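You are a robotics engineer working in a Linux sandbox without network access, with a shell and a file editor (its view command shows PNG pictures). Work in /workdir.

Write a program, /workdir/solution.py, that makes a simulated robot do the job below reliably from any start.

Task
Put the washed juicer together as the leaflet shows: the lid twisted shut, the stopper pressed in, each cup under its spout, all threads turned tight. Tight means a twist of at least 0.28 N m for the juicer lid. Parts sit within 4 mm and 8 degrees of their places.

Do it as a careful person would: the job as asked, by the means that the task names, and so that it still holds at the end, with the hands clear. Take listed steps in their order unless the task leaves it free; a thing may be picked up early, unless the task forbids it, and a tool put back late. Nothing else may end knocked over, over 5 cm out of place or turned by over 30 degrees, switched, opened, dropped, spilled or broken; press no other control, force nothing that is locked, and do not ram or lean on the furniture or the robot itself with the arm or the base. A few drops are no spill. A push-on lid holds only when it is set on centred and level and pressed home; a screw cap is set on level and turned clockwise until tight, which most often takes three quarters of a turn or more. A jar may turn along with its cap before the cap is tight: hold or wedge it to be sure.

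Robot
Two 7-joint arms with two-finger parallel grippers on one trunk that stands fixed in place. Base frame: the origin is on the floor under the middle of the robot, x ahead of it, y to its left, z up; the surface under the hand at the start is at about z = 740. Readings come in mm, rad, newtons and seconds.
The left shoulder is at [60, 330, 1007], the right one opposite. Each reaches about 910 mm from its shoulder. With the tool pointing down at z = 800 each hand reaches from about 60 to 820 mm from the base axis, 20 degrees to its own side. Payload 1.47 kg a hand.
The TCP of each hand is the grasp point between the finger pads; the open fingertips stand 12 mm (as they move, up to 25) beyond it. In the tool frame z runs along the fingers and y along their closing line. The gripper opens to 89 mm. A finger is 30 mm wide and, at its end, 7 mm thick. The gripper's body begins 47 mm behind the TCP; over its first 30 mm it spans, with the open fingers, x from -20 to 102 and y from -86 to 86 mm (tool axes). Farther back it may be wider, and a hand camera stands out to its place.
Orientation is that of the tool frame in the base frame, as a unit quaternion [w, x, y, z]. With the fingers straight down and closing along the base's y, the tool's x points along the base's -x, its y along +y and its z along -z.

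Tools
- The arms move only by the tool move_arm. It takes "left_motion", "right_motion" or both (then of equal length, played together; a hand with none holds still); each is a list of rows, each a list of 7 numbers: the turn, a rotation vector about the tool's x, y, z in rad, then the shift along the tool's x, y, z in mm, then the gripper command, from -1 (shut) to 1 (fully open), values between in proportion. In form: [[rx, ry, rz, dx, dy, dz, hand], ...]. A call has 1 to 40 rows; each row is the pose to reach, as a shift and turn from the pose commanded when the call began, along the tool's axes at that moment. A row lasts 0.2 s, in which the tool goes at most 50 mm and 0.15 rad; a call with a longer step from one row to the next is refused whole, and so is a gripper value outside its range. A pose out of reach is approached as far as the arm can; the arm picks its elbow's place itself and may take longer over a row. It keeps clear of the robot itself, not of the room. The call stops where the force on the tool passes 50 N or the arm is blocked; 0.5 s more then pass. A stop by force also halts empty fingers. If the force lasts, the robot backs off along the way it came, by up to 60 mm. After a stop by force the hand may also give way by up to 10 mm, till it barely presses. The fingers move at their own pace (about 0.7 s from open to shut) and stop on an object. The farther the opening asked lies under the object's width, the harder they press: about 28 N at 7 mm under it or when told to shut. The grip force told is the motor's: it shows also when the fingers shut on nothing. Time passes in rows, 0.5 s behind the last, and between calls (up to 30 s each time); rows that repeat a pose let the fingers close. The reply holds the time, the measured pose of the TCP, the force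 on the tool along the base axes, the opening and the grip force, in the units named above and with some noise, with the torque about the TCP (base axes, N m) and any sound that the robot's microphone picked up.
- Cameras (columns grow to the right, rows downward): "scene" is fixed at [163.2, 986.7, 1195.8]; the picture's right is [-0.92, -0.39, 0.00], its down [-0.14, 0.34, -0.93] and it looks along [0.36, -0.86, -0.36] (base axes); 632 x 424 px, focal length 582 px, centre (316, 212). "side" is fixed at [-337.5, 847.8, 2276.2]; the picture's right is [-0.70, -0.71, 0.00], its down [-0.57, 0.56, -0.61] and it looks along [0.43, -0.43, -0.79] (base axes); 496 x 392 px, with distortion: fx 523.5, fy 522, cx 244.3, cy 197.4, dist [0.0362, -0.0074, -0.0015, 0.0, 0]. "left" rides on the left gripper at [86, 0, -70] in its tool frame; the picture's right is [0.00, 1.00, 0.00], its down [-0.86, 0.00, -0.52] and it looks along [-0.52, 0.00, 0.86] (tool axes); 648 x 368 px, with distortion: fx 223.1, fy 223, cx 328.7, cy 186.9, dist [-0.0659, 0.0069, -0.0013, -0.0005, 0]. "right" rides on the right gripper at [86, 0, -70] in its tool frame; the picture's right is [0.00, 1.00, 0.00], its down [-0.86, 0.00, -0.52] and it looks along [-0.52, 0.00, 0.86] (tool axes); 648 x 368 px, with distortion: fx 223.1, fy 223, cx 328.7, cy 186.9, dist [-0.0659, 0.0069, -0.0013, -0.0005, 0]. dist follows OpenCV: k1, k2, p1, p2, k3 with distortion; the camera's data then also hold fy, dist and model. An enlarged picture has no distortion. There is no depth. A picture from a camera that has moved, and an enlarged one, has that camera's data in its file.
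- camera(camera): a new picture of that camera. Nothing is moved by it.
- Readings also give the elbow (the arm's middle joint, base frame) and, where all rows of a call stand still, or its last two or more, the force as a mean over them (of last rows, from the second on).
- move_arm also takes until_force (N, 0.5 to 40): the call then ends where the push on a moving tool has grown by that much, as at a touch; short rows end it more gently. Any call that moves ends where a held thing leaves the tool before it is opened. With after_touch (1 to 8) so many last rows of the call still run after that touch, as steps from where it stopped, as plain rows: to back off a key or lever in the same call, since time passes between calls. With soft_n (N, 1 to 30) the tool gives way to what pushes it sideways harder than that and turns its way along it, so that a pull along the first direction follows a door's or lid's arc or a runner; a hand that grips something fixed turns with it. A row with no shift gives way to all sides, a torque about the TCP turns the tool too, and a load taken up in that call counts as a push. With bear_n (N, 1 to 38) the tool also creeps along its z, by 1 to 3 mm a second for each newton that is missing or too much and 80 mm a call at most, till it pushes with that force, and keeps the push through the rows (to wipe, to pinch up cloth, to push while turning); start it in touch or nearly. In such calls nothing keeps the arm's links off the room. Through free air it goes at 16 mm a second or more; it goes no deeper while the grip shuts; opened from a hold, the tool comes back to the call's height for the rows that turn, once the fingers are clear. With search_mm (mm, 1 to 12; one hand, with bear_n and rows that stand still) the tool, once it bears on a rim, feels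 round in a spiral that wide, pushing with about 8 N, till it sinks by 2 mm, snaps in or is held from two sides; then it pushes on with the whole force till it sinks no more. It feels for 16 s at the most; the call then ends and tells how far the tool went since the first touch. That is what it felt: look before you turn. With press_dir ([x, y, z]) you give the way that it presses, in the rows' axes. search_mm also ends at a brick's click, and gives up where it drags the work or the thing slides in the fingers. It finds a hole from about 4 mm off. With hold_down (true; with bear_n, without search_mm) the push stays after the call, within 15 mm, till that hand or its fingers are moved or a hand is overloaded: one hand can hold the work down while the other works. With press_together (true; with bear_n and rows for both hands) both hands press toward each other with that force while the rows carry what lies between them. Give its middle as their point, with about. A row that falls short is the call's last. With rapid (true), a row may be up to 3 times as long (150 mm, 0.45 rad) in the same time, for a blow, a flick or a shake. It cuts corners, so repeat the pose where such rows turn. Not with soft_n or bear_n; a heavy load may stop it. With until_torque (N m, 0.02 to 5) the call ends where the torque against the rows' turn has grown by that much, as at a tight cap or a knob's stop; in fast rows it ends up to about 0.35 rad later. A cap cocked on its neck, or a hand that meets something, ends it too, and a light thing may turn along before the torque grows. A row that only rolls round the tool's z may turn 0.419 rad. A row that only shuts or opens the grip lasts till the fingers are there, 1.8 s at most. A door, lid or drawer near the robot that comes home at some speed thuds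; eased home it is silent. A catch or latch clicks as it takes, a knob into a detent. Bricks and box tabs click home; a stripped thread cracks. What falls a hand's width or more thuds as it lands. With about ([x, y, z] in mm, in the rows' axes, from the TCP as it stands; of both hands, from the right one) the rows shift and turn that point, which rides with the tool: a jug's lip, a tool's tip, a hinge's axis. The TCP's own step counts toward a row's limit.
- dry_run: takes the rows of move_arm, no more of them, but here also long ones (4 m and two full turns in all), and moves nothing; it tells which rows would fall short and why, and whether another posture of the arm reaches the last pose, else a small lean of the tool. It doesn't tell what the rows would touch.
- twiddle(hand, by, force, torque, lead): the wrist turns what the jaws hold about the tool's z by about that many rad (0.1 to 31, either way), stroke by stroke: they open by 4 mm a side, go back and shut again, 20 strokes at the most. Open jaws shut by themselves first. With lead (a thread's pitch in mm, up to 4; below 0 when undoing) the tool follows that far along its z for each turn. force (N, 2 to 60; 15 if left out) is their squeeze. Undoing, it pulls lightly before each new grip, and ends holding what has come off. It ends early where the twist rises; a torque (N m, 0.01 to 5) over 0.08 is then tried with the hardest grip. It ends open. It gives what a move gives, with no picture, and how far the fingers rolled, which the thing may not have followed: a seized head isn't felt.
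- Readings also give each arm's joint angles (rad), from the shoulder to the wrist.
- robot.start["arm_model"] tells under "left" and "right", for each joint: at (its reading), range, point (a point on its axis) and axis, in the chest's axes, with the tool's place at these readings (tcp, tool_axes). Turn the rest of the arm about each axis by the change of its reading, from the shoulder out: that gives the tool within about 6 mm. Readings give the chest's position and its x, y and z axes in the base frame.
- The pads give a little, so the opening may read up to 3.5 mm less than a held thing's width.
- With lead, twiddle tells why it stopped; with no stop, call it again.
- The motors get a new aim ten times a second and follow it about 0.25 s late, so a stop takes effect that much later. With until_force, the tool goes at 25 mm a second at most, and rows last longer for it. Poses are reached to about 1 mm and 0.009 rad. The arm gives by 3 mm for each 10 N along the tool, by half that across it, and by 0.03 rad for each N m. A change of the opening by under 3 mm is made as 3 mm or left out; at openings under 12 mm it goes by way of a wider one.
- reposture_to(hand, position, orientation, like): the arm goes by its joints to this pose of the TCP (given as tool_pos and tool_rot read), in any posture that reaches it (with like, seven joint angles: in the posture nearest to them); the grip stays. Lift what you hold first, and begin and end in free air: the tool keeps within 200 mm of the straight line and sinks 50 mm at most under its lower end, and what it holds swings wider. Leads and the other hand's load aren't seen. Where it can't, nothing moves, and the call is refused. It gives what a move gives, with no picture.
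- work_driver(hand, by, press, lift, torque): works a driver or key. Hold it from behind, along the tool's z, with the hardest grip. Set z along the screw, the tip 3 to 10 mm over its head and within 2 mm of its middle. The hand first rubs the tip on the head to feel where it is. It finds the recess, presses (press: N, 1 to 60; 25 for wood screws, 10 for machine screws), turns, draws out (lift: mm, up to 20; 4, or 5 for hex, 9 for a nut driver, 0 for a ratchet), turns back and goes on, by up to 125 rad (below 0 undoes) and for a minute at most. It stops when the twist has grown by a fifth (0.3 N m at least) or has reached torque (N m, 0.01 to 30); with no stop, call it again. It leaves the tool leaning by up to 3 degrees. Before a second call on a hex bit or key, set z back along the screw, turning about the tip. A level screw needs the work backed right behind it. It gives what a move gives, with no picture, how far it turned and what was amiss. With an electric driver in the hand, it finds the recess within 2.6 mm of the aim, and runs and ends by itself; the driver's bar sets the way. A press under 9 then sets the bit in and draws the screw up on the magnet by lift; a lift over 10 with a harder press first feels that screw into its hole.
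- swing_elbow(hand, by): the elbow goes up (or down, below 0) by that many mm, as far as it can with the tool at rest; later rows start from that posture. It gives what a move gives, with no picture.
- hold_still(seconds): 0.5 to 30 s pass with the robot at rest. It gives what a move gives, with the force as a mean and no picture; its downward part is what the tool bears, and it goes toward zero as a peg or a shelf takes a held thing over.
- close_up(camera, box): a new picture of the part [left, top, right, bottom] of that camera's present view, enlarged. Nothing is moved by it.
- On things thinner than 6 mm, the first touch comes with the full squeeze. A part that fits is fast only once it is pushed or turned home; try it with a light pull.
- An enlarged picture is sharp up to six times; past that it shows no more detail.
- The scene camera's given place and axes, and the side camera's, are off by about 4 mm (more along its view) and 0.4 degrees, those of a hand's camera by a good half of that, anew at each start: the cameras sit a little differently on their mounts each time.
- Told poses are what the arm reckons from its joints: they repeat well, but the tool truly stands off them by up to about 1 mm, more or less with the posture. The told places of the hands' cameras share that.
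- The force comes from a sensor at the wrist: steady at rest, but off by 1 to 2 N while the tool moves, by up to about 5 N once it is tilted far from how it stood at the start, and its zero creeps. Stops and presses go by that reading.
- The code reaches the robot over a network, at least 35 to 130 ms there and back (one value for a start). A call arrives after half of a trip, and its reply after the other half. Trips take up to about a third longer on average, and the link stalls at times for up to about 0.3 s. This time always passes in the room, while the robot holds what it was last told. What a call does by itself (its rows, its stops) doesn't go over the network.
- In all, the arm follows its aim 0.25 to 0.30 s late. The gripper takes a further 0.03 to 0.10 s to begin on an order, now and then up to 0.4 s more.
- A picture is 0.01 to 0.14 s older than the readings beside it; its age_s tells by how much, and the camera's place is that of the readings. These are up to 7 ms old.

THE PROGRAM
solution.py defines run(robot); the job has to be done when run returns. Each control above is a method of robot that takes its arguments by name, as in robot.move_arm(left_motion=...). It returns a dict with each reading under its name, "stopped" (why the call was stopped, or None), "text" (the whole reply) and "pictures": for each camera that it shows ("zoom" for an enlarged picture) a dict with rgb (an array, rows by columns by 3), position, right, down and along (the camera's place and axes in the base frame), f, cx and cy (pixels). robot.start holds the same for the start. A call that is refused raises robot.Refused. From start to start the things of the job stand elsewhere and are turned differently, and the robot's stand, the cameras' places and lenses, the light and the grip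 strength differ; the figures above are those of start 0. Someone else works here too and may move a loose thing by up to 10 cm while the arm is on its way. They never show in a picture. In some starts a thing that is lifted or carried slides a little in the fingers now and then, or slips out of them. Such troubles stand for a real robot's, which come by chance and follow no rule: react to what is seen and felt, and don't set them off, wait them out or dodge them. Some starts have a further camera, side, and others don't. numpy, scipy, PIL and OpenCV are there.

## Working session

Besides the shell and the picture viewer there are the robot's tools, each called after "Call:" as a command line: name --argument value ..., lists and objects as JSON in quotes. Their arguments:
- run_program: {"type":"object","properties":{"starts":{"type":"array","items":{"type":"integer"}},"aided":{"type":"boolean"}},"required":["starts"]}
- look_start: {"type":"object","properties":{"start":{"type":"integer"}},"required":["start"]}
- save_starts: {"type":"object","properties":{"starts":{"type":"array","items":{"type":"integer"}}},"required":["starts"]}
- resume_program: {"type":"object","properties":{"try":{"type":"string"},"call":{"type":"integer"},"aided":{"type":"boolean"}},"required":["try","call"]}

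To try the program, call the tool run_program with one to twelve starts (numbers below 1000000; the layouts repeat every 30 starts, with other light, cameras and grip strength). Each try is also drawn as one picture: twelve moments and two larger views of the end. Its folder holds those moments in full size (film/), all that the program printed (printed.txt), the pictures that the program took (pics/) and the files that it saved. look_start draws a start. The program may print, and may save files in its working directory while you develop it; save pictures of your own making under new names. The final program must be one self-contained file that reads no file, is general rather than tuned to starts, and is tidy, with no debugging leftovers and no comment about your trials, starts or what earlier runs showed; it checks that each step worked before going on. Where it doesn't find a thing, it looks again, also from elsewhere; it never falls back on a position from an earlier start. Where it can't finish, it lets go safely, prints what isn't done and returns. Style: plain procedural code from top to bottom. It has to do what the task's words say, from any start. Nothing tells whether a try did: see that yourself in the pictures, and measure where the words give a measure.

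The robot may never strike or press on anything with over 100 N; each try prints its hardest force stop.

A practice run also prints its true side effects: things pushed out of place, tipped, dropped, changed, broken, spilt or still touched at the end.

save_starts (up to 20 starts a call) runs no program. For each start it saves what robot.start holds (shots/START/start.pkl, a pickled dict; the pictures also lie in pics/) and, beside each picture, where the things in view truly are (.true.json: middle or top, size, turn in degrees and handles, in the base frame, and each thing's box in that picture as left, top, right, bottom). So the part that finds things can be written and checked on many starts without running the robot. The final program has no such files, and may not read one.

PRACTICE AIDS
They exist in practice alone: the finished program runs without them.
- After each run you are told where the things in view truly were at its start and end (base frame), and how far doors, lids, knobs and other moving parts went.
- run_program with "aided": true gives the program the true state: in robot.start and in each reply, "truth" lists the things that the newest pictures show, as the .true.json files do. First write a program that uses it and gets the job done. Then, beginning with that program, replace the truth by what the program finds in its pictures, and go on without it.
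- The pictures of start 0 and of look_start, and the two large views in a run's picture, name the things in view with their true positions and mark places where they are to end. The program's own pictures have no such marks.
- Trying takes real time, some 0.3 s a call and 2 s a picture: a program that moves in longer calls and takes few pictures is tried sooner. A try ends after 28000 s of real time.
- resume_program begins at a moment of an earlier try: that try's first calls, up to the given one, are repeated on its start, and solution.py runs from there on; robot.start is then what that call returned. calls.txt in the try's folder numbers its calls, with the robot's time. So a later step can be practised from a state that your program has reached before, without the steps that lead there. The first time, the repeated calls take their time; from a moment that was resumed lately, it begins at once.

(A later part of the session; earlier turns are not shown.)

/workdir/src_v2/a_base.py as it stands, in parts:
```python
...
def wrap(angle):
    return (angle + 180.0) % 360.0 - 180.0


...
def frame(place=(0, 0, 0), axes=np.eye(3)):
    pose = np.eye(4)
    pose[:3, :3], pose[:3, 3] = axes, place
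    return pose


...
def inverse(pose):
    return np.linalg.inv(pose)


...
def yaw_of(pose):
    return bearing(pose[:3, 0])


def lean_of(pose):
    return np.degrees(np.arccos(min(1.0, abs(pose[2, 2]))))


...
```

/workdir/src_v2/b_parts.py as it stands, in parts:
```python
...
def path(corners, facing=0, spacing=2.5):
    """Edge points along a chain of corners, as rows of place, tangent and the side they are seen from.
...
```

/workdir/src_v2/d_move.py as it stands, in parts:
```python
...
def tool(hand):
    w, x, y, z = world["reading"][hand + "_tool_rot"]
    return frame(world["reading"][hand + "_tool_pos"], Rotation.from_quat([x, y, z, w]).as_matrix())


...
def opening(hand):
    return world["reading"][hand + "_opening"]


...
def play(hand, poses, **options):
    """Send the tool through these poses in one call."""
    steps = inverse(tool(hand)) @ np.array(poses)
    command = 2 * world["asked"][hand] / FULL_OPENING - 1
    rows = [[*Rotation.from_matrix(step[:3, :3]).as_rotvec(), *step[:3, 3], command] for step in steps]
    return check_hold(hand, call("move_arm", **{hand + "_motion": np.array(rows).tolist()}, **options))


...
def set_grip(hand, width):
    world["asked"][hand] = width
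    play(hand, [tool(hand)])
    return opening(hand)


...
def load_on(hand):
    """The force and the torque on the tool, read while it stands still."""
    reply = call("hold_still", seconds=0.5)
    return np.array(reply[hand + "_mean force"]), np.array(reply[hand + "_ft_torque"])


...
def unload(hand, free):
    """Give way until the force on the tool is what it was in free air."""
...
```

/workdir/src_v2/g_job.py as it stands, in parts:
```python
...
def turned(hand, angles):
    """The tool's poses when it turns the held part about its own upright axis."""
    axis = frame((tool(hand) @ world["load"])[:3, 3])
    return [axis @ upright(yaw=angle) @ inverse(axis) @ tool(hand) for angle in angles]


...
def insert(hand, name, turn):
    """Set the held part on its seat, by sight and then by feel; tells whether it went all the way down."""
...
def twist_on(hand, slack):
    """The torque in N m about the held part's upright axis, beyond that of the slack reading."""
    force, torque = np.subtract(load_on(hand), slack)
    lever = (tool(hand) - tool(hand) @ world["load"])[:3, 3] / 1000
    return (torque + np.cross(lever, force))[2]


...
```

View /workdir/runs/037_start64/film.png

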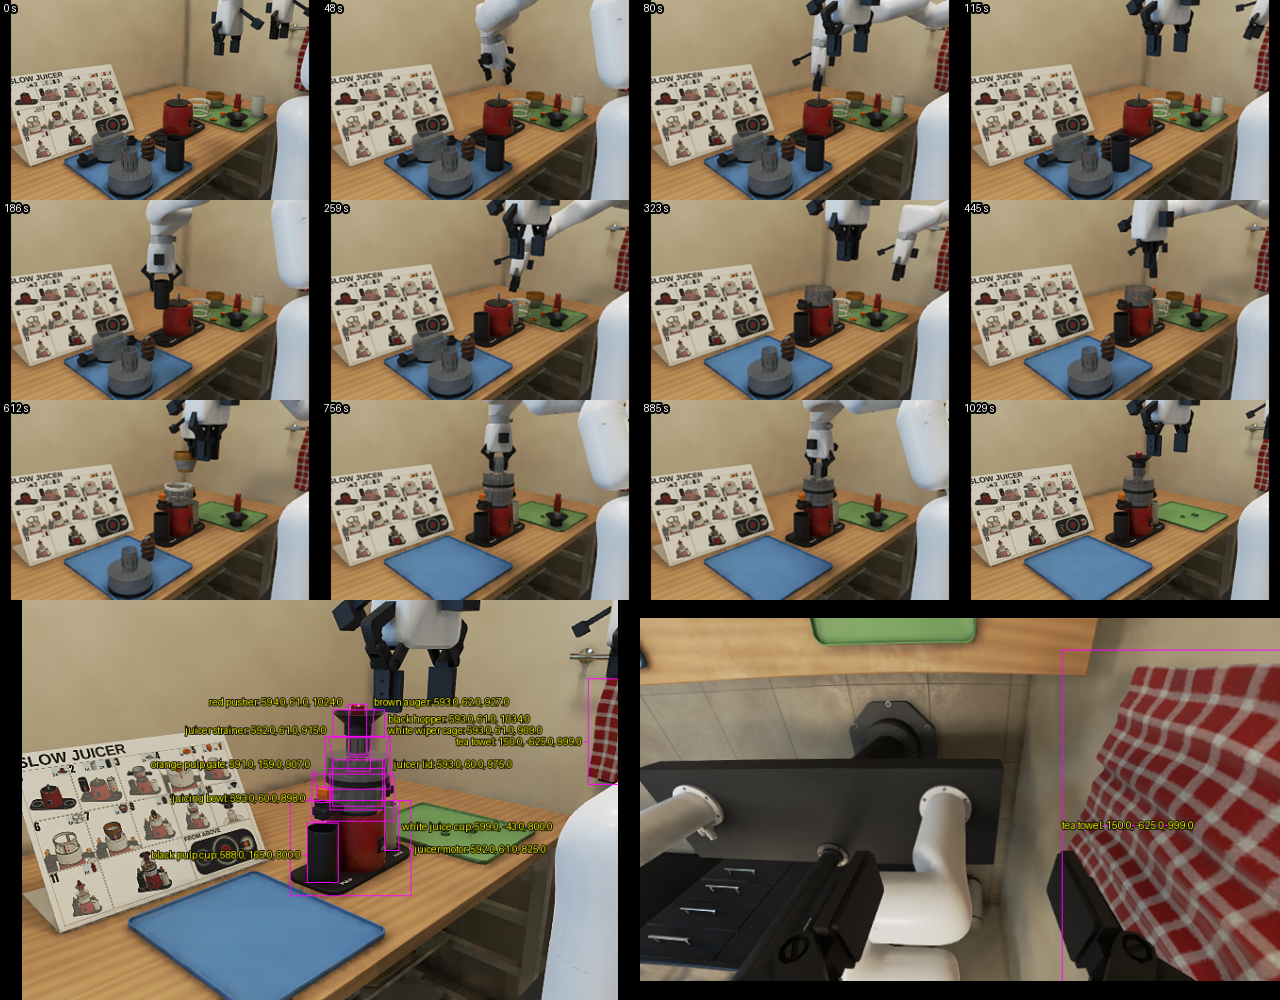

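```bash
cd /workdir; cat > t20.py <<'EOF'
import sys,re
for d in sys.argv[1:]:
    L=[l.split() for l in open(f'runs/{d}/calls.txt') if l[0].isdigit()]
    s=''.join({'move_arm':'m','hold_still':'h','close_up':'c','reposture_to':'r'}[l[3]] for l in L)
    ms=[m for m in re.finditer(r'[mh]+',s) if m.group().count('h')>=8]
    for m in ms[-3:]:
        i=m.start()+m.group().rindex('h')
        print(d,m.start()+1,m.end(),m.group()[-30:],'last hold',L[i][:2],[l[1] for l in L[i:i+4]])
EOF
python t20.py 037_start64 037_start76 037_start97 037_start90
```

```text
037_start64 540 649 hmhmhmhmhmhmhmhmhmhmhmhhmhmhmm last hold ['647', '900.5'] ['900.5', '902.4', '905.6', '907.1']
037_start76 548 608 hmhmhmhmhmhmhmhmhmhmhmhmhmhhmm last hold ['606', '826.4'] ['826.4', '827.3', '830.7', '831.8']
037_start97 569 627 mhmhmhmhmhmhmhmhmhmhmhmhmhhmmm last hold ['624', '880.7'] ['880.7', '881.7', '885.0', '885.9']
037_start90 529 587 mmmhmhmhmhmhmhmhmhmhmhmhhmhmmm last hold ['584', '796.9'] ['796.9', '797.8', '801.0', '801.8']
```

```bash
cd /workdir; cp solution.py final_v2.py; cat > solution.py <<'EOF'
import sys; sys.path.insert(0,'/workdir')
import numpy as np, core as C
def run(robot):
    W=C.world; W.clear()
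    W.update(robot=robot,reading=robot.start,asked={},holding=dict.fromkeys(C.HANDS),load=None); W['last sound']=None
    hand=min(C.HANDS,key=lambda h:C.tool(h)[2,3]); W['asked'][hand]=C.opening(hand)
    print(hand,C.tool(hand)[:3,3].round(1),'tilt',round(C.lean_of(C.tool(hand)),1),'opening',C.opening(hand))
    slack=C.load_on(hand)
    import re
    XY={64:(593,60),76:(546,99),97:(645,13),90:(507,109)}
    xy=min(XY.values(),key=lambda p:np.hypot(*(C.tool(hand)[:2,3]-p)))
    C.set_grip(hand,36); W['load']=C.inverse(C.tool(hand))@C.frame((*xy,921))
    C.unload(hand,slack[0]); y0=C.yaw_of(C.tool(hand)); out=[]
    for i in range(36):
        C.play(hand,C.turned(hand,[0.6])); out.append((round(C.wrap(C.yaw_of(C.tool(hand))-y0),1),round(float(C.twist_on(hand,slack)),2)))
    print(' '.join(f'{a}:{t}' for a,t in out))
EOF
python - <<'EOF'
for d in ('037_start64','037_start76'):
    L=[l.split() for l in open(f'/workdir/runs/{d}/calls.txt') if l[0].isdigit()]
    s=''.join({'move_arm':'m','hold_still':'h','close_up':'c','reposture_to':'r'}[l[3]] for l in L)
    print(s[520:660])
L=[l.split() for l in open('/workdir/runs/037_start64/calls.txt') if l[0].isdigit()]
print([(l[0],l[3][0],round(float(l[1])-float(p[1]),1)) for p,l in zip(L[538:650],L[539:650]) if float(l[1])-float(p[1])>2])
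EOF
```

```text
cmmmmmrrrrmcccmrmmcmmmhmhmhmhmhhmhmhmhmhmhmhmhmhmhmhmhmhmmmhmhmhmhmhmhmhmhmhmhmhmhmhmhmhmhmhmhmhmhmhmhmhmhmhmhmhmhmhmhmhmhhmhmhmmrrrccrrrrrr
rmcmrmcmmmmmmmrrrrmcccmrmmcmmmhmmhhmhmhmhmhmhmhmhmhmhmmmhmhmhmhmhmhmhmhmhmhmhmhmhmhmhhmmrrrccrrrrrrcmrrmcmmmmmmmrrmcccmmmcmmmhmmhmmmrrrccrrr
[('544', 'm', 2.8), ('553', 'm', 8.7), ('561', 'm', 8.6), ('569', 'm', 5.3), ('578', 'm', 3.8), ('583', 'm', 8.2), ('649', 'm', 3.2)]
```

Call:
resume_program --try "037_start64" --call 648

```text
start 64: the program ran to its end; ended at 978 s after 75 calls; force stops 0; side effects: juicer lid is still touched; picture: runs/038_start64/film.png
truly, at the start (base frame, mm): juicer motor middle [592.0, 61.0, 825.0], turned -87.0 degrees; black pulp cup middle [421.0, 281.0, 794.0], turned -90.0 degrees; white juice cup middle [436.0, -350.0, 794.0], turned -90.0 degrees; juicing bowl middle [633.0, 373.0, 777.0], turned -90.0 degrees; orange shaft seal middle [556.0, -155.0, 748.0], turned -90.0 degrees; white wiper cage middle [658.0, -182.0, 776.0], turned -90.0 degrees; juicer strainer middle [661.0, -330.0, 782.0], turned -90.0 degrees; brown auger middle [519.0, 303.0, 784.0], turned -90.0 degrees; black hopper middle [455.0, -180.0, 765.0], turned -90.0 degrees; red pusher middle [540.0, -350.0, 790.0], turned -90.0 degrees; orange pulp gate middle [513.0, -277.0, 762.0], turned -90.0 degrees; juicer lid middle [451.0, 436.0, 798.0], turned -90.0 degrees; orange juice stopper middle [546.0, -220.0, 757.0], turned -90.0 degrees
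truly, at the end (base frame, mm): juicer motor middle [593.0, 61.0, 825.0], turned -87.0 degrees; black pulp cup middle [588.0, 165.0, 800.0], turned -147.0 degrees; white juice cup middle [599.0, -43.0, 800.0], turned -28.0 degrees; juicing bowl middle [593.0, 61.0, 898.0], turned -85.0 degrees; orange shaft seal middle [593.0, 62.0, 881.0], turned -59.0 degrees; white wiper cage middle [593.0, 62.0, 909.0], turned -84.0 degrees; juicer strainer middle [592.0, 62.0, 915.0], turned -10.0 degrees; brown auger middle [593.0, 61.0, 927.0], turned -87.0 degrees; black hopper middle [455.0, -180.0, 765.0], turned -90.0 degrees; red pusher middle [540.0, -350.0, 790.0], turned -90.0 degrees; orange pulp gate middle [585.0, 160.0, 907.0], turned -86.0 degrees; juicer lid middle [593.0, 61.0, 976.0], turned 77.0 degrees; orange juice stopper middle [601.0, -36.0, 905.0], turned -71.0 degrees; tea towel middle [150.0, -625.0, 999.0], its own corners [[366.0, -619.0, 847.0], [-53.0, -613.0, 833.0], [-62.0, -632.0, 852.0], [345.0, -641.0, 835.0]], 6% lying open; blue tray middle [541.0, 373.0, 746.0], turned -90.0 degrees; green tray middle [558.0, -255.0, 748.0], turned -90.0 degrees
left [ 593.    61.9 1004.4] tilt 0.2 opening 55.2
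0.3:-0.08 0.8:-0.08 1.6:-0.05 2.0:-0.05 2.7:-0.12 3.2:-0.13 4.0:-0.22 4.1:-0.24 4.5:-0.31 5.1:-0.41 5.9:-0.38 6.4:-0.39 7.2:-0.31 7.6:-0.34 8.3:-0.35 8.9:-0.32 9.6:-0.32 10.0:-0.3 10.8:-0.3 11.4:-0.25 11.8:-0.28 12.6:-0.26 13.2:-0.23 13.8:-0.24 14.3:-0.23 15.0:-0.21 15.6:-0.21 16.3:-0.17 17.0:-0.18 17.8:-0.15 18.1:-0.15 19.1:-0.14 19.3:-0.13 20.2:-0.11 20.6:-0.09 21.4:-0.08
```

Call:
resume_program --try "037_start76" --call 607

```text
start 76: the program ran to its end; ended at 897 s after 75 calls; force stops 0; side effects: juicer lid is still touched; picture: runs/039_start76/film.png
truly, at the start (base frame, mm): juicer motor middle [546.0, 99.0, 825.0], turned -86.0 degrees; black pulp cup middle [388.0, 333.0, 794.0], turned -90.0 degrees; white juice cup middle [386.0, -300.0, 794.0], turned -90.0 degrees; juicing bowl middle [600.0, 425.0, 777.0], turned -90.0 degrees; orange shaft seal middle [506.0, -105.0, 748.0], turned -90.0 degrees; white wiper cage middle [608.0, -132.0, 776.0], turned -90.0 degrees; juicer strainer middle [611.0, -280.0, 782.0], turned -90.0 degrees; brown auger middle [486.0, 355.0, 784.0], turned -90.0 degrees; black hopper middle [405.0, -130.0, 765.0], turned -90.0 degrees; red pusher middle [490.0, -300.0, 790.0], turned -90.0 degrees; orange pulp gate middle [463.0, -227.0, 762.0], turned -90.0 degrees; juicer lid middle [418.0, 488.0, 798.0], turned -90.0 degrees; orange juice stopper middle [496.0, -170.0, 757.0], turned -90.0 degrees; green tray middle [508.0, -205.0, 748.0], turned -90.0 degrees
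truly, at the end (base frame, mm): juicer motor middle [547.0, 99.0, 825.0], turned -86.0 degrees; black pulp cup middle [538.0, 203.0, 800.0], turned -146.0 degrees; white juice cup middle [555.0, -5.0, 800.0], turned -26.0 degrees; juicing bowl middle [547.0, 99.0, 898.0], turned -84.0 degrees; orange shaft seal middle [547.0, 100.0, 882.0], turned -45.0 degrees; white wiper cage middle [548.0, 99.0, 910.0], turned -84.0 degrees; juicer strainer middle [548.0, 99.0, 915.0], turned -86.0 degrees; brown auger middle [547.0, 99.0, 927.0], turned -94.0 degrees; black hopper middle [405.0, -130.0, 765.0], turned -90.0 degrees; red pusher middle [490.0, -300.0, 790.0], turned -90.0 degrees; orange pulp gate middle [537.0, 198.0, 907.0], turned -86.0 degrees; juicer lid middle [547.0, 99.0, 976.0], turned 61.0 degrees; orange juice stopper middle [557.0, 2.0, 905.0], turned -69.0 degrees; tea towel middle [100.0, -575.0, 999.0], its own corners [[315.0, -569.0, 847.0], [-103.0, -563.0, 833.0], [-112.0, -582.0, 852.0], [295.0, -591.0, 835.0]], 6% lying open; green tray middle [508.0, -205.0, 748.0], turned -90.0 degrees; blue tray middle [508.0, 425.0, 746.0], turned -90.0 degrees
left [ 547.9   99.3 1001.8] tilt 1.4 opening 55.2
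0.5:-0.05 1.4:-0.04 1.9:-0.03 2.3:-0.05 2.8:-0.14 3.2:-0.28 4.0:-0.2 4.2:-0.42 4.7:-0.44 5.5:-0.43 6.0:-0.41 6.8:-0.41 7.2:-0.41 8.0:-0.38 8.3:-0.38 8.9:-0.39 9.7:-0.36 10.3:-0.35 10.9:-0.34 11.7:-0.32 12.1:-0.32 12.8:-0.29 13.5:-0.29 13.9:-0.27 14.6:-0.26 15.2:-0.24 15.7:-0.24 16.5:-0.22 17.1:-0.21 17.7:-0.2 18.5:-0.19 19.0:-0.17 19.6:-0.17 20.5:-0.14 20.8:-0.14 21.5:-0.13
```

```bash
cd /workdir; cp final_v2.py solution.py; cmp solution.py core.py && cmp solution.py runs/037_start64/solution.py && echo same
```

```text
same
```

Call:
run_program --starts '[121,122,123,125,126,128,129,131,133,137,142,143]'

```text
start 121: the program ran to its end; ended at 1333 s after 936 calls; force stops 0; side effects: none; picture: runs/040_start121/film.png
truly, at the start (base frame, mm): juicer motor middle [652.0, 21.0, 825.0], turned -93.0 degrees; black pulp cup middle [488.0, 233.0, 794.0], turned -90.0 degrees; white juice cup middle [486.0, -400.0, 794.0], turned -90.0 degrees; juicing bowl middle [700.0, 325.0, 777.0], turned -90.0 degrees; orange shaft seal middle [606.0, -205.0, 748.0], turned -90.0 degrees; white wiper cage middle [708.0, -232.0, 776.0], turned -90.0 degrees; juicer strainer middle [711.0, -380.0, 782.0], turned -90.0 degrees; brown auger middle [586.0, 255.0, 784.0], turned -90.0 degrees; black hopper middle [505.0, -230.0, 765.0], turned -90.0 degrees; red pusher middle [590.0, -400.0, 790.0], turned -90.0 degrees; orange pulp gate middle [563.0, -327.0, 762.0], turned -90.0 degrees; juicer lid middle [518.0, 388.0, 798.0], turned -90.0 degrees; orange juice stopper middle [596.0, -270.0, 757.0], turned -90.0 degrees; green tray middle [608.0, -305.0, 748.0], turned -90.0 degrees; tea towel middle [200.0, -675.0, 999.0], its own corners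 [[416.0, -669.0, 847.0], [-3.0, -663.0, 833.0], [-12.0, -682.0, 852.0], [395.0, -691.0, 835.0]], 6% lying open
truly, at the end (base frame, mm): juicer motor middle [652.0, 21.0, 825.0], turned -93.0 degrees; black pulp cup middle [656.0, 124.0, 800.0], turned -137.0 degrees; white juice cup middle [646.0, -84.0, 800.0], turned -18.0 degrees; juicing bowl middle [652.0, 21.0, 898.0], turned -94.0 degrees; orange shaft seal middle [652.0, 21.0, 881.0], turned -79.0 degrees; white wiper cage middle [651.0, 21.0, 909.0], turned -94.0 degrees; juicer strainer middle [652.0, 21.0, 915.0], turned -18.0 degrees; brown auger middle [652.0, 20.0, 927.0], turned -150.0 degrees; black hopper middle [651.0, 21.0, 1034.0], turned -49.0 degrees; red pusher middle [652.0, 21.0, 1024.0], turned -4.0 degrees; orange pulp gate middle [659.0, 119.0, 907.0], turned -94.0 degrees; juicer lid middle [652.0, 21.0, 975.0], turned 96.0 degrees; orange juice stopper middle [645.0, -77.0, 905.0], turned -61.0 degrees; tea towel middle [200.0, -675.0, 999.0], its own corners [[416.0, -669.0, 847.0], [-3.0, -663.0, 833.0], [-12.0, -682.0, 852.0], [395.0, -691.0, 835.0]], 6% lying open
auger: the auger slipped out of the fingers
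auger: it was not recognised in the fingers
auger: it does not sit right
The juicer is put together.

start 122: the program ran to its end; ended at 929 s after 699 calls; force stops 0; side effects: none; picture: runs/040_start122/film.png
truly, at the start (base frame, mm): juicer motor middle [549.0, 118.0, 825.0], turned -88.0 degrees; black pulp cup middle [388.0, 333.0, 794.0], turned -90.0 degrees; white juice cup middle [386.0, -300.0, 794.0], turned -90.0 degrees; juicing bowl middle [600.0, 425.0, 777.0], turned -90.0 degrees; orange shaft seal middle [506.0, -105.0, 748.0], turned -90.0 degrees; white wiper cage middle [608.0, -132.0, 776.0], turned -90.0 degrees; juicer strainer middle [611.0, -280.0, 782.0], turned -90.0 degrees; brown auger middle [486.0, 355.0, 784.0], turned -90.0 degrees; black hopper middle [405.0, -130.0, 765.0], turned -90.0 degrees; red pusher middle [490.0, -300.0, 790.0], turned -90.0 degrees; orange pulp gate middle [463.0, -227.0, 762.0], turned -90.0 degrees; juicer lid middle [418.0, 488.0, 798.0], turned -90.0 degrees; orange juice stopper middle [496.0, -170.0, 757.0], turned -90.0 degrees; green tray middle [508.0, -205.0, 748.0], turned -90.0 degrees
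truly, at the end (base frame, mm): juicer motor middle [549.0, 118.0, 825.0], turned -88.0 degrees; black pulp cup middle [546.0, 221.0, 800.0], turned -148.0 degrees; white juice cup middle [553.0, 14.0, 800.0], turned -28.0 degrees; juicing bowl middle [549.0, 118.0, 898.0], turned -88.0 degrees; orange shaft seal middle [549.0, 118.0, 881.0], turned -45.0 degrees; white wiper cage middle [549.0, 118.0, 909.0], turned -87.0 degrees; juicer strainer middle [549.0, 119.0, 915.0], turned -87.0 degrees; brown auger middle [550.0, 119.0, 927.0], turned -89.0 degrees; black hopper middle [548.0, 118.0, 1034.0], turned -57.0 degrees; red pusher middle [548.0, 119.0, 1024.0], turned -99.0 degrees; orange pulp gate middle [546.0, 217.0, 907.0], turned -88.0 degrees; juicer lid middle [549.0, 118.0, 975.0], turned 43.0 degrees; orange juice stopper middle [552.0, 20.0, 905.0], turned -70.0 degrees; tea towel middle [100.0, -575.0, 999.0], its own corners [[316.0, -569.0, 847.0], [-103.0, -563.0, 833.0], [-112.0, -582.0, 852.0], [295.0, -591.0, 835.0]], 6% lying open
The juicer is put together.

start 123: the program ran to its end; ended at 954 s after 698 calls; force stops 0; side effects: none; picture: runs/040_start123/film.png
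truly, at the start (base frame, mm): juicer motor middle [544.0, 48.0, 825.0], turned -87.0 degrees; black pulp cup middle [398.0, 277.0, 794.0], turned -87.0 degrees; white juice cup middle [386.0, -350.0, 794.0], turned -90.0 degrees; juicing bowl middle [604.0, 380.0, 777.0], turned -87.0 degrees; orange shaft seal middle [506.0, -155.0, 748.0], turned -90.0 degrees; white wiper cage middle [608.0, -182.0, 776.0], turned -90.0 degrees; juicer strainer middle [611.0, -330.0, 782.0], turned -90.0 degrees; brown auger middle [494.0, 304.0, 784.0], turned -87.0 degrees; black hopper middle [405.0, -180.0, 765.0], turned -90.0 degrees; red pusher middle [490.0, -350.0, 790.0], turned -90.0 degrees; orange pulp gate middle [463.0, -277.0, 762.0], turned -90.0 degrees; juicer lid middle [419.0, 433.0, 798.0], turned -87.0 degrees; orange juice stopper middle [496.0, -220.0, 757.0], turned -90.0 degrees; green tray middle [508.0, -255.0, 748.0], turned -90.0 degrees; blue tray middle [513.0, 375.0, 746.0], turned -87.0 degrees
truly, at the end (base frame, mm): juicer motor middle [544.0, 48.0, 825.0], turned -87.0 degrees; black pulp cup middle [539.0, 152.0, 800.0], turned -129.0 degrees; white juice cup middle [550.0, -56.0, 800.0], turned -27.0 degrees; juicing bowl middle [544.0, 47.0, 898.0], turned -89.0 degrees; orange shaft seal middle [544.0, 47.0, 881.0], turned -74.0 degrees; white wiper cage middle [544.0, 46.0, 909.0], turned -89.0 degrees; juicer strainer middle [544.0, 46.0, 915.0], turned -59.0 degrees; brown auger middle [545.0, 47.0, 927.0], turned -85.0 degrees; black hopper middle [543.0, 47.0, 1034.0], turned -73.0 degrees; red pusher middle [544.0, 47.0, 1024.0], turned -57.0 degrees; orange pulp gate middle [542.0, 146.0, 907.0], turned -89.0 degrees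; juicer lid middle [544.0, 47.0, 975.0], turned 59.0 degrees; orange juice stopper middle [545.0, -51.0, 905.0], turned -72.0 degrees; tea towel middle [100.0, -625.0, 999.0], its own corners [[315.0, -619.0, 847.0], [-103.0, -613.0, 833.0], [-112.0, -632.0, 852.0], [295.0, -641.0, 835.0]], 6% lying open
The juicer is put together.

start 125: the program ran to its end; ended at 1005 s after 690 calls; force stops 0; side effects: none; picture: runs/040_start125/film.png
truly, at the start (base frame, mm): juicer motor middle [651.0, 103.0, 825.0], turned -92.0 degrees; black pulp cup middle [489.0, 326.0, 794.0], turned -92.0 degrees; white juice cup middle [486.0, -300.0, 794.0], turned -90.0 degrees; juicing bowl middle [704.0, 410.0, 777.0], turned -92.0 degrees; orange shaft seal middle [606.0, -105.0, 748.0], turned -90.0 degrees; white wiper cage middle [708.0, -132.0, 776.0], turned -90.0 degrees; juicer strainer middle [711.0, -280.0, 782.0], turned -90.0 degrees; brown auger middle [588.0, 344.0, 784.0], turned -92.0 degrees; black hopper middle [505.0, -130.0, 765.0], turned -90.0 degrees; red pusher middle [590.0, -300.0, 790.0], turned -90.0 degrees; orange pulp gate middle [563.0, -227.0, 762.0], turned -90.0 degrees; juicer lid middle [525.0, 480.0, 798.0], turned -92.0 degrees; orange juice stopper middle [596.0, -170.0, 757.0], turned -90.0 degrees; green tray middle [608.0, -205.0, 748.0], turned -90.0 degrees; tea towel middle [200.0, -575.0, 999.0], its own corners [[416.0, -569.0, 847.0], [-3.0, -563.0, 833.0], [-12.0, -582.0, 852.0], [395.0, -591.0, 835.0]], 6% lying open
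truly, at the end (base frame, mm): juicer motor middle [651.0, 102.0, 825.0], turned -92.0 degrees; black pulp cup middle [655.0, 207.0, 800.0], turned -154.0 degrees; white juice cup middle [647.0, -1.0, 800.0], turned -32.0 degrees; juicing bowl middle [652.0, 103.0, 898.0], turned -92.0 degrees; orange shaft seal middle [651.0, 103.0, 881.0], turned -109.0 degrees; white wiper cage middle [651.0, 103.0, 909.0], turned -92.0 degrees; juicer strainer middle [651.0, 102.0, 915.0], turned -94.0 degrees; brown auger middle [652.0, 103.0, 927.0], turned -92.0 degrees; black hopper middle [651.0, 104.0, 1034.0], turned -48.0 degrees; red pusher middle [651.0, 105.0, 1024.0], turned -2.0 degrees; orange pulp gate middle [656.0, 202.0, 907.0], turned -93.0 degrees; juicer lid middle [652.0, 103.0, 975.0], turned 68.0 degrees; orange juice stopper middle [647.0, 5.0, 905.0], turned -76.0 degrees; tea towel middle [200.0, -575.0, 999.0], its own corners [[416.0, -569.0, 847.0], [-3.0, -563.0, 833.0], [-12.0, -582.0, 852.0], [395.0, -591.0, 835.0]], 6% lying open
The juicer is put together.

start 126: the program ran to its end; ended at 929 s after 673 calls; force stops 0; side effects: none; picture: runs/040_start126/film.png
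truly, at the start (base frame, mm): juicer motor middle [646.0, 104.0, 825.0], turned -99.0 degrees; black pulp cup middle [475.0, 329.0, 794.0], turned -90.0 degrees; white juice cup middle [486.0, -300.0, 794.0], turned -90.0 degrees; juicing bowl middle [687.0, 420.0, 777.0], turned -90.0 degrees; orange shaft seal middle [606.0, -105.0, 748.0], turned -90.0 degrees; white wiper cage middle [708.0, -132.0, 776.0], turned -90.0 degrees; juicer strainer middle [711.0, -280.0, 782.0], turned -90.0 degrees; brown auger middle [573.0, 351.0, 784.0], turned -90.0 degrees; black hopper middle [505.0, -130.0, 765.0], turned -90.0 degrees; red pusher middle [590.0, -300.0, 790.0], turned -90.0 degrees; orange pulp gate middle [563.0, -227.0, 762.0], turned -90.0 degrees; juicer lid middle [505.0, 484.0, 798.0], turned -90.0 degrees; orange juice stopper middle [596.0, -170.0, 757.0], turned -90.0 degrees; blue tray middle [595.0, 420.0, 746.0], turned -90.0 degrees
truly, at the end (base frame, mm): juicer motor middle [647.0, 104.0, 825.0], turned -99.0 degrees; black pulp cup middle [663.0, 207.0, 800.0], turned -159.0 degrees; white juice cup middle [632.0, 2.0, 800.0], turned -39.0 degrees; juicing bowl middle [646.0, 104.0, 898.0], turned -98.0 degrees; orange shaft seal middle [647.0, 104.0, 881.0], turned -83.0 degrees; white wiper cage middle [647.0, 104.0, 909.0], turned -98.0 degrees; juicer strainer middle [647.0, 103.0, 915.0], turned -98.0 degrees; brown auger middle [646.0, 104.0, 927.0], turned -98.0 degrees; black hopper middle [645.0, 104.0, 1034.0], turned -36.0 degrees; red pusher middle [644.0, 104.0, 1024.0], turned -8.0 degrees; orange pulp gate middle [660.0, 202.0, 907.0], turned -99.0 degrees; juicer lid middle [646.0, 104.0, 975.0], turned 63.0 degrees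; orange juice stopper middle [632.0, 7.0, 905.0], turned -69.0 degrees; tea towel middle [200.0, -575.0, 999.0], its own corners [[415.0, -569.0, 847.0], [-3.0, -563.0, 833.0], [-12.0, -582.0, 852.0], [395.0, -591.0, 835.0]], 6% lying open
The juicer is put together.

start 128: the program ran to its end; ended at 862 s after 654 calls; force stops 0; side effects: none; picture: runs/040_start128/film.png
truly, at the start (base frame, mm): juicer motor middle [539.0, 114.0, 825.0], turned -85.0 degrees; black pulp cup middle [392.0, 336.0, 794.0], turned -91.0 degrees; white juice cup middle [386.0, -300.0, 794.0], turned -90.0 degrees; juicing bowl middle [606.0, 422.0, 777.0], turned -91.0 degrees; orange shaft seal middle [506.0, -105.0, 748.0], turned -90.0 degrees; white wiper cage middle [608.0, -132.0, 776.0], turned -90.0 degrees; juicer strainer middle [611.0, -280.0, 782.0], turned -90.0 degrees; brown auger middle [490.0, 355.0, 784.0], turned -91.0 degrees; black hopper middle [405.0, -130.0, 765.0], turned -90.0 degrees; red pusher middle [490.0, -300.0, 790.0], turned -90.0 degrees; orange pulp gate middle [463.0, -227.0, 762.0], turned -90.0 degrees; juicer lid middle [426.0, 490.0, 798.0], turned -91.0 degrees; orange juice stopper middle [496.0, -170.0, 757.0], turned -90.0 degrees; green tray middle [508.0, -205.0, 748.0], turned -90.0 degrees
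truly, at the end (base frame, mm): juicer motor middle [539.0, 115.0, 825.0], turned -85.0 degrees; black pulp cup middle [529.0, 218.0, 800.0], turned -146.0 degrees; white juice cup middle [548.0, 11.0, 800.0], turned -25.0 degrees; juicing bowl middle [540.0, 114.0, 898.0], turned -86.0 degrees; orange shaft seal middle [540.0, 114.0, 881.0], turned -44.0 degrees; white wiper cage middle [539.0, 113.0, 909.0], turned -86.0 degrees; juicer strainer middle [540.0, 114.0, 915.0], turned -86.0 degrees; brown auger middle [539.0, 115.0, 927.0], turned -92.0 degrees; black hopper middle [539.0, 115.0, 1034.0], turned -57.0 degrees; red pusher middle [539.0, 116.0, 1024.0], turned -85.0 degrees; orange pulp gate middle [533.0, 213.0, 907.0], turned -86.0 degrees; juicer lid middle [540.0, 114.0, 975.0], turned 45.0 degrees; orange juice stopper middle [546.0, 16.0, 905.0], turned -71.0 degrees; tea towel middle [100.0, -575.0, 999.0], its own corners [[315.0, -569.0, 847.0], [-103.0, -563.0, 833.0], [-112.0, -582.0, 852.0], [295.0, -591.0, 835.0]], 6% lying open
The juicer is put together.

start 129: the program ran to its end; ended at 924 s after 673 calls; force stops 0; side effects: none; picture: runs/040_start129/film.png
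truly, at the start (base frame, mm): juicer motor middle [546.0, 21.0, 825.0], turned -92.0 degrees; black pulp cup middle [388.0, 233.0, 794.0], turned -90.0 degrees; white juice cup middle [386.0, -400.0, 794.0], turned -90.0 degrees; juicing bowl middle [600.0, 325.0, 777.0], turned -90.0 degrees; orange shaft seal middle [506.0, -205.0, 748.0], turned -90.0 degrees; white wiper cage middle [608.0, -232.0, 776.0], turned -90.0 degrees; juicer strainer middle [611.0, -380.0, 782.0], turned -90.0 degrees; brown auger middle [486.0, 255.0, 784.0], turned -90.0 degrees; black hopper middle [405.0, -230.0, 765.0], turned -90.0 degrees; red pusher middle [490.0, -400.0, 790.0], turned -90.0 degrees; orange pulp gate middle [463.0, -327.0, 762.0], turned -90.0 degrees; juicer lid middle [418.0, 388.0, 798.0], turned -90.0 degrees; orange juice stopper middle [496.0, -270.0, 757.0], turned -90.0 degrees; green tray middle [508.0, -305.0, 748.0], turned -90.0 degrees; blue tray middle [508.0, 325.0, 746.0], turned -90.0 degrees
truly, at the end (base frame, mm): juicer motor middle [546.0, 21.0, 825.0], turned -92.0 degrees; black pulp cup middle [550.0, 126.0, 800.0], turned -137.0 degrees; white juice cup middle [543.0, -84.0, 800.0], turned -17.0 degrees; juicing bowl middle [547.0, 21.0, 898.0], turned -92.0 degrees; orange shaft seal middle [546.0, 21.0, 881.0], turned -48.0 degrees; white wiper cage middle [546.0, 22.0, 909.0], turned -93.0 degrees; juicer strainer middle [547.0, 23.0, 915.0], turned -48.0 degrees; brown auger middle [547.0, 21.0, 927.0], turned -92.0 degrees; black hopper middle [547.0, 21.0, 1034.0], turned -78.0 degrees; red pusher middle [548.0, 21.0, 1024.0], turned 14.0 degrees; orange pulp gate middle [550.0, 120.0, 907.0], turned -93.0 degrees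; juicer lid middle [547.0, 21.0, 975.0], turned 54.0 degrees; orange juice stopper middle [544.0, -77.0, 905.0], turned -73.0 degrees; tea towel middle [100.0, -675.0, 999.0], its own corners [[316.0, -669.0, 847.0], [-103.0, -663.0, 833.0], [-112.0, -682.0, 852.0], [295.0, -691.0, 835.0]], 6% lying open
The juicer is put together.

start 131: the program ran to its end; ended at 950 s after 698 calls; force stops 0; side effects: none; picture: runs/040_start131/film.png
truly, at the start (base frame, mm): juicer motor middle [644.0, 101.0, 825.0], turned -92.0 degrees; black pulp cup middle [488.0, 333.0, 794.0], turned -90.0 degrees; white juice cup middle [486.0, -300.0, 794.0], turned -90.0 degrees; juicing bowl middle [700.0, 425.0, 777.0], turned -90.0 degrees; orange shaft seal middle [606.0, -105.0, 748.0], turned -90.0 degrees; white wiper cage middle [708.0, -132.0, 776.0], turned -90.0 degrees; juicer strainer middle [711.0, -280.0, 782.0], turned -90.0 degrees; brown auger middle [586.0, 355.0, 784.0], turned -90.0 degrees; black hopper middle [505.0, -130.0, 765.0], turned -90.0 degrees; red pusher middle [590.0, -300.0, 790.0], turned -90.0 degrees; orange pulp gate middle [563.0, -227.0, 762.0], turned -90.0 degrees; juicer lid middle [518.0, 488.0, 798.0], turned -90.0 degrees; orange juice stopper middle [596.0, -170.0, 757.0], turned -90.0 degrees; blue tray middle [608.0, 425.0, 746.0], turned -90.0 degrees; tea towel middle [200.0, -575.0, 999.0], its own corners [[415.0, -569.0, 847.0], [-3.0, -563.0, 833.0], [-12.0, -582.0, 852.0], [395.0, -591.0, 835.0]], 6% lying open
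truly, at the end (base frame, mm): juicer motor middle [644.0, 101.0, 825.0], turned -92.0 degrees; black pulp cup middle [649.0, 205.0, 800.0], turned -153.0 degrees; white juice cup middle [640.0, -3.0, 800.0], turned -33.0 degrees; juicing bowl middle [644.0, 101.0, 898.0], turned -94.0 degrees; orange shaft seal middle [644.0, 101.0, 881.0], turned -122.0 degrees; white wiper cage middle [644.0, 99.0, 909.0], turned -95.0 degrees; juicer strainer middle [645.0, 99.0, 915.0], turned -97.0 degrees; brown auger middle [644.0, 101.0, 927.0], turned -97.0 degrees; black hopper middle [644.0, 101.0, 1034.0], turned -50.0 degrees; red pusher middle [644.0, 102.0, 1024.0], turned -3.0 degrees; orange pulp gate middle [651.0, 199.0, 907.0], turned -95.0 degrees; juicer lid middle [644.0, 101.0, 975.0], turned 65.0 degrees; orange juice stopper middle [637.0, 3.0, 905.0], turned -78.0 degrees; tea towel middle [200.0, -575.0, 999.0], its own corners [[415.0, -569.0, 847.0], [-3.0, -563.0, 833.0], [-12.0, -582.0, 852.0], [395.0, -591.0, 835.0]], 6% lying open
The juicer is put together.

start 133: the program ran to its end; ended at 932 s after 678 calls; force stops 0; side effects: none; picture: runs/040_start133/film.png
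truly, at the start (base frame, mm): juicer motor middle [606.0, -3.0, 825.0], turned -89.0 degrees; black pulp cup middle [447.0, 215.0, 794.0], turned -90.0 degrees; white juice cup middle [436.0, -400.0, 794.0], turned -90.0 degrees; juicing bowl middle [660.0, 305.0, 777.0], turned -90.0 degrees; orange shaft seal middle [556.0, -205.0, 748.0], turned -90.0 degrees; white wiper cage middle [658.0, -232.0, 776.0], turned -90.0 degrees; juicer strainer middle [661.0, -380.0, 782.0], turned -90.0 degrees; brown auger middle [546.0, 236.0, 784.0], turned -90.0 degrees; black hopper middle [455.0, -230.0, 765.0], turned -90.0 degrees; red pusher middle [540.0, -400.0, 790.0], turned -90.0 degrees; orange pulp gate middle [513.0, -327.0, 762.0], turned -90.0 degrees; juicer lid middle [479.0, 370.0, 798.0], turned -90.0 degrees; orange juice stopper middle [546.0, -270.0, 757.0], turned -90.0 degrees; green tray middle [558.0, -305.0, 748.0], turned -90.0 degrees; tea towel middle [150.0, -675.0, 999.0], its own corners [[365.0, -669.0, 847.0], [-53.0, -663.0, 833.0], [-62.0, -682.0, 852.0], [345.0, -691.0, 835.0]], 6% lying open; blue tray middle [568.0, 306.0, 746.0], turned -90.0 degrees
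truly, at the end (base frame, mm): juicer motor middle [606.0, -3.0, 825.0], turned -89.0 degrees; black pulp cup middle [606.0, 101.0, 800.0], turned -135.0 degrees; white juice cup middle [606.0, -107.0, 800.0], turned -14.0 degrees; juicing bowl middle [606.0, -4.0, 898.0], turned -90.0 degrees; orange shaft seal middle [606.0, -3.0, 881.0], turned -67.0 degrees; white wiper cage middle [607.0, -4.0, 909.0], turned -91.0 degrees; juicer strainer middle [607.0, -4.0, 915.0], turned -74.0 degrees; brown auger middle [606.0, -4.0, 927.0], turned -88.0 degrees; black hopper middle [605.0, -4.0, 1034.0], turned -51.0 degrees; red pusher middle [605.0, -3.0, 1024.0], turned 30.0 degrees; orange pulp gate middle [605.0, 95.0, 907.0], turned -90.0 degrees; juicer lid middle [606.0, -4.0, 975.0], turned 67.0 degrees; orange juice stopper middle [606.0, -102.0, 905.0], turned -73.0 degrees; tea towel middle [150.0, -675.0, 999.0], its own corners [[365.0, -669.0, 847.0], [-53.0, -663.0, 833.0], [-62.0, -682.0, 852.0], [345.0, -691.0, 835.0]], 6% lying open
The juicer is put together.

start 137: the program ran to its end; ended at 933 s after 712 calls; force stops 0; side effects: none; picture: runs/040_start137/film.png
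truly, at the start (base frame, mm): juicer motor middle [657.0, 61.0, 825.0], turned -74.0 degrees; black pulp cup middle [488.0, 283.0, 794.0], turned -90.0 degrees; white juice cup middle [486.0, -350.0, 794.0], turned -90.0 degrees; juicing bowl middle [700.0, 375.0, 777.0], turned -90.0 degrees; orange shaft seal middle [606.0, -155.0, 748.0], turned -90.0 degrees; white wiper cage middle [708.0, -182.0, 776.0], turned -90.0 degrees; juicer strainer middle [711.0, -330.0, 782.0], turned -90.0 degrees; brown auger middle [586.0, 305.0, 784.0], turned -90.0 degrees; black hopper middle [505.0, -180.0, 765.0], turned -90.0 degrees; red pusher middle [590.0, -350.0, 790.0], turned -90.0 degrees; orange pulp gate middle [563.0, -277.0, 762.0], turned -90.0 degrees; juicer lid middle [518.0, 438.0, 798.0], turned -90.0 degrees; orange juice stopper middle [596.0, -220.0, 757.0], turned -90.0 degrees; green tray middle [608.0, -255.0, 748.0], turned -90.0 degrees
truly, at the end (base frame, mm): juicer motor middle [657.0, 61.0, 825.0], turned -74.0 degrees; black pulp cup middle [630.0, 160.0, 800.0], turned -135.0 degrees; white juice cup middle [684.0, -39.0, 800.0], turned -15.0 degrees; juicing bowl middle [657.0, 61.0, 898.0], turned -76.0 degrees; orange shaft seal middle [657.0, 61.0, 881.0], turned -49.0 degrees; white wiper cage middle [657.0, 60.0, 909.0], turned -72.0 degrees; juicer strainer middle [658.0, 60.0, 915.0], turned -92.0 degrees; brown auger middle [656.0, 61.0, 927.0], turned -74.0 degrees; black hopper middle [657.0, 61.0, 1034.0], turned -116.0 degrees; red pusher middle [657.0, 61.0, 1024.0], turned -2.0 degrees; orange pulp gate middle [633.0, 157.0, 907.0], turned -75.0 degrees; juicer lid middle [657.0, 61.0, 975.0], turned 55.0 degrees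; orange juice stopper middle [680.0, -35.0, 905.0], turned -76.0 degrees; tea towel middle [200.0, -625.0, 999.0], its own corners [[416.0, -619.0, 847.0], [-3.0, -613.0, 833.0], [-12.0, -632.0, 852.0], [395.0, -641.0, 835.0]], 6% lying open
lid: the lid slipped out of the fingers
The juicer is put together.

start 142: the program ran to its end; ended at 841 s after 651 calls; force stops 0; side effects: none; picture: runs/040_start142/film.png
truly, at the start (base frame, mm): juicer motor middle [492.0, 162.0, 825.0], turned -86.0 degrees; black pulp cup middle [338.0, 383.0, 794.0], turned -90.0 degrees; white juice cup middle [336.0, -250.0, 794.0], turned -90.0 degrees; juicing bowl middle [550.0, 475.0, 777.0], turned -90.0 degrees; orange shaft seal middle [456.0, -55.0, 748.0], turned -90.0 degrees; white wiper cage middle [558.0, -82.0, 776.0], turned -90.0 degrees; juicer strainer middle [561.0, -230.0, 782.0], turned -90.0 degrees; brown auger middle [436.0, 405.0, 784.0], turned -90.0 degrees; black hopper middle [355.0, -80.0, 765.0], turned -90.0 degrees; red pusher middle [440.0, -250.0, 790.0], turned -90.0 degrees; orange pulp gate middle [413.0, -177.0, 762.0], turned -90.0 degrees; juicer lid middle [368.0, 538.0, 798.0], turned -90.0 degrees; orange juice stopper middle [446.0, -120.0, 757.0], turned -90.0 degrees; green tray middle [458.0, -155.0, 748.0], turned -90.0 degrees; blue tray middle [458.0, 475.0, 746.0], turned -90.0 degrees
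truly, at the end (base frame, mm): juicer motor middle [492.0, 162.0, 825.0], turned -86.0 degrees; black pulp cup middle [485.0, 265.0, 800.0], turned -57.0 degrees; white juice cup middle [500.0, 57.0, 800.0], turned -116.0 degrees; juicing bowl middle [493.0, 161.0, 898.0], turned -88.0 degrees; orange shaft seal middle [492.0, 161.0, 881.0], turned -44.0 degrees; white wiper cage middle [492.0, 162.0, 909.0], turned -87.0 degrees; juicer strainer middle [491.0, 161.0, 915.0], turned -29.0 degrees; brown auger middle [492.0, 162.0, 927.0], turned -87.0 degrees; black hopper middle [492.0, 161.0, 1034.0], turned -101.0 degrees; red pusher middle [493.0, 162.0, 1024.0], turned -101.0 degrees; orange pulp gate middle [488.0, 260.0, 907.0], turned -88.0 degrees; juicer lid middle [493.0, 161.0, 975.0], turned 42.0 degrees; orange juice stopper middle [496.0, 63.0, 905.0], turned -87.0 degrees; tea towel middle [50.0, -525.0, 999.0], its own corners [[266.0, -519.0, 847.0], [-153.0, -513.0, 833.0], [-162.0, -532.0, 852.0], [245.0, -541.0, 835.0]], 6% lying open; blue tray middle [458.0, 475.0, 746.0], turned -90.0 degrees
The juicer is put together.

start 143: the program ran to its end; ended at 904 s after 684 calls; force stops 0; side effects: none; picture: runs/040_start143/film.png
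truly, at the start (base frame, mm): juicer motor middle [592.0, 52.0, 825.0], turned -89.0 degrees; black pulp cup middle [441.0, 283.0, 794.0], turned -91.0 degrees; white juice cup middle [436.0, -350.0, 794.0], turned -90.0 degrees; juicing bowl middle [655.0, 370.0, 777.0], turned -91.0 degrees; orange shaft seal middle [556.0, -155.0, 748.0], turned -90.0 degrees; white wiper cage middle [658.0, -182.0, 776.0], turned -90.0 degrees; juicer strainer middle [661.0, -330.0, 782.0], turned -90.0 degrees; brown auger middle [540.0, 302.0, 784.0], turned -91.0 degrees; black hopper middle [455.0, -180.0, 765.0], turned -90.0 degrees; red pusher middle [540.0, -350.0, 790.0], turned -90.0 degrees; orange pulp gate middle [513.0, -277.0, 762.0], turned -90.0 degrees; juicer lid middle [475.0, 437.0, 798.0], turned -91.0 degrees; orange juice stopper middle [546.0, -220.0, 757.0], turned -90.0 degrees; green tray middle [558.0, -255.0, 748.0], turned -90.0 degrees
truly, at the end (base frame, mm): juicer motor middle [593.0, 52.0, 825.0], turned -89.0 degrees; black pulp cup middle [591.0, 155.0, 800.0], turned -149.0 degrees; white juice cup middle [595.0, -52.0, 800.0], turned -29.0 degrees; juicing bowl middle [593.0, 51.0, 898.0], turned -91.0 degrees; orange shaft seal middle [592.0, 51.0, 881.0], turned -76.0 degrees; white wiper cage middle [592.0, 52.0, 909.0], turned -90.0 degrees; juicer strainer middle [592.0, 52.0, 915.0], turned -14.0 degrees; brown auger middle [592.0, 51.0, 927.0], turned -89.0 degrees; black hopper middle [592.0, 51.0, 1034.0], turned -60.0 degrees; red pusher middle [593.0, 52.0, 1024.0], turned -90.0 degrees; orange pulp gate middle [593.0, 150.0, 907.0], turned -92.0 degrees; juicer lid middle [593.0, 51.0, 975.0], turned 52.0 degrees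; orange juice stopper middle [592.0, -47.0, 905.0], turned -70.0 degrees; tea towel middle [150.0, -625.0, 999.0], its own corners [[366.0, -619.0, 847.0], [-53.0, -613.0, 833.0], [-62.0, -632.0, 852.0], [345.0, -641.0, 835.0]], 6% lying open
The juicer is put together.
```

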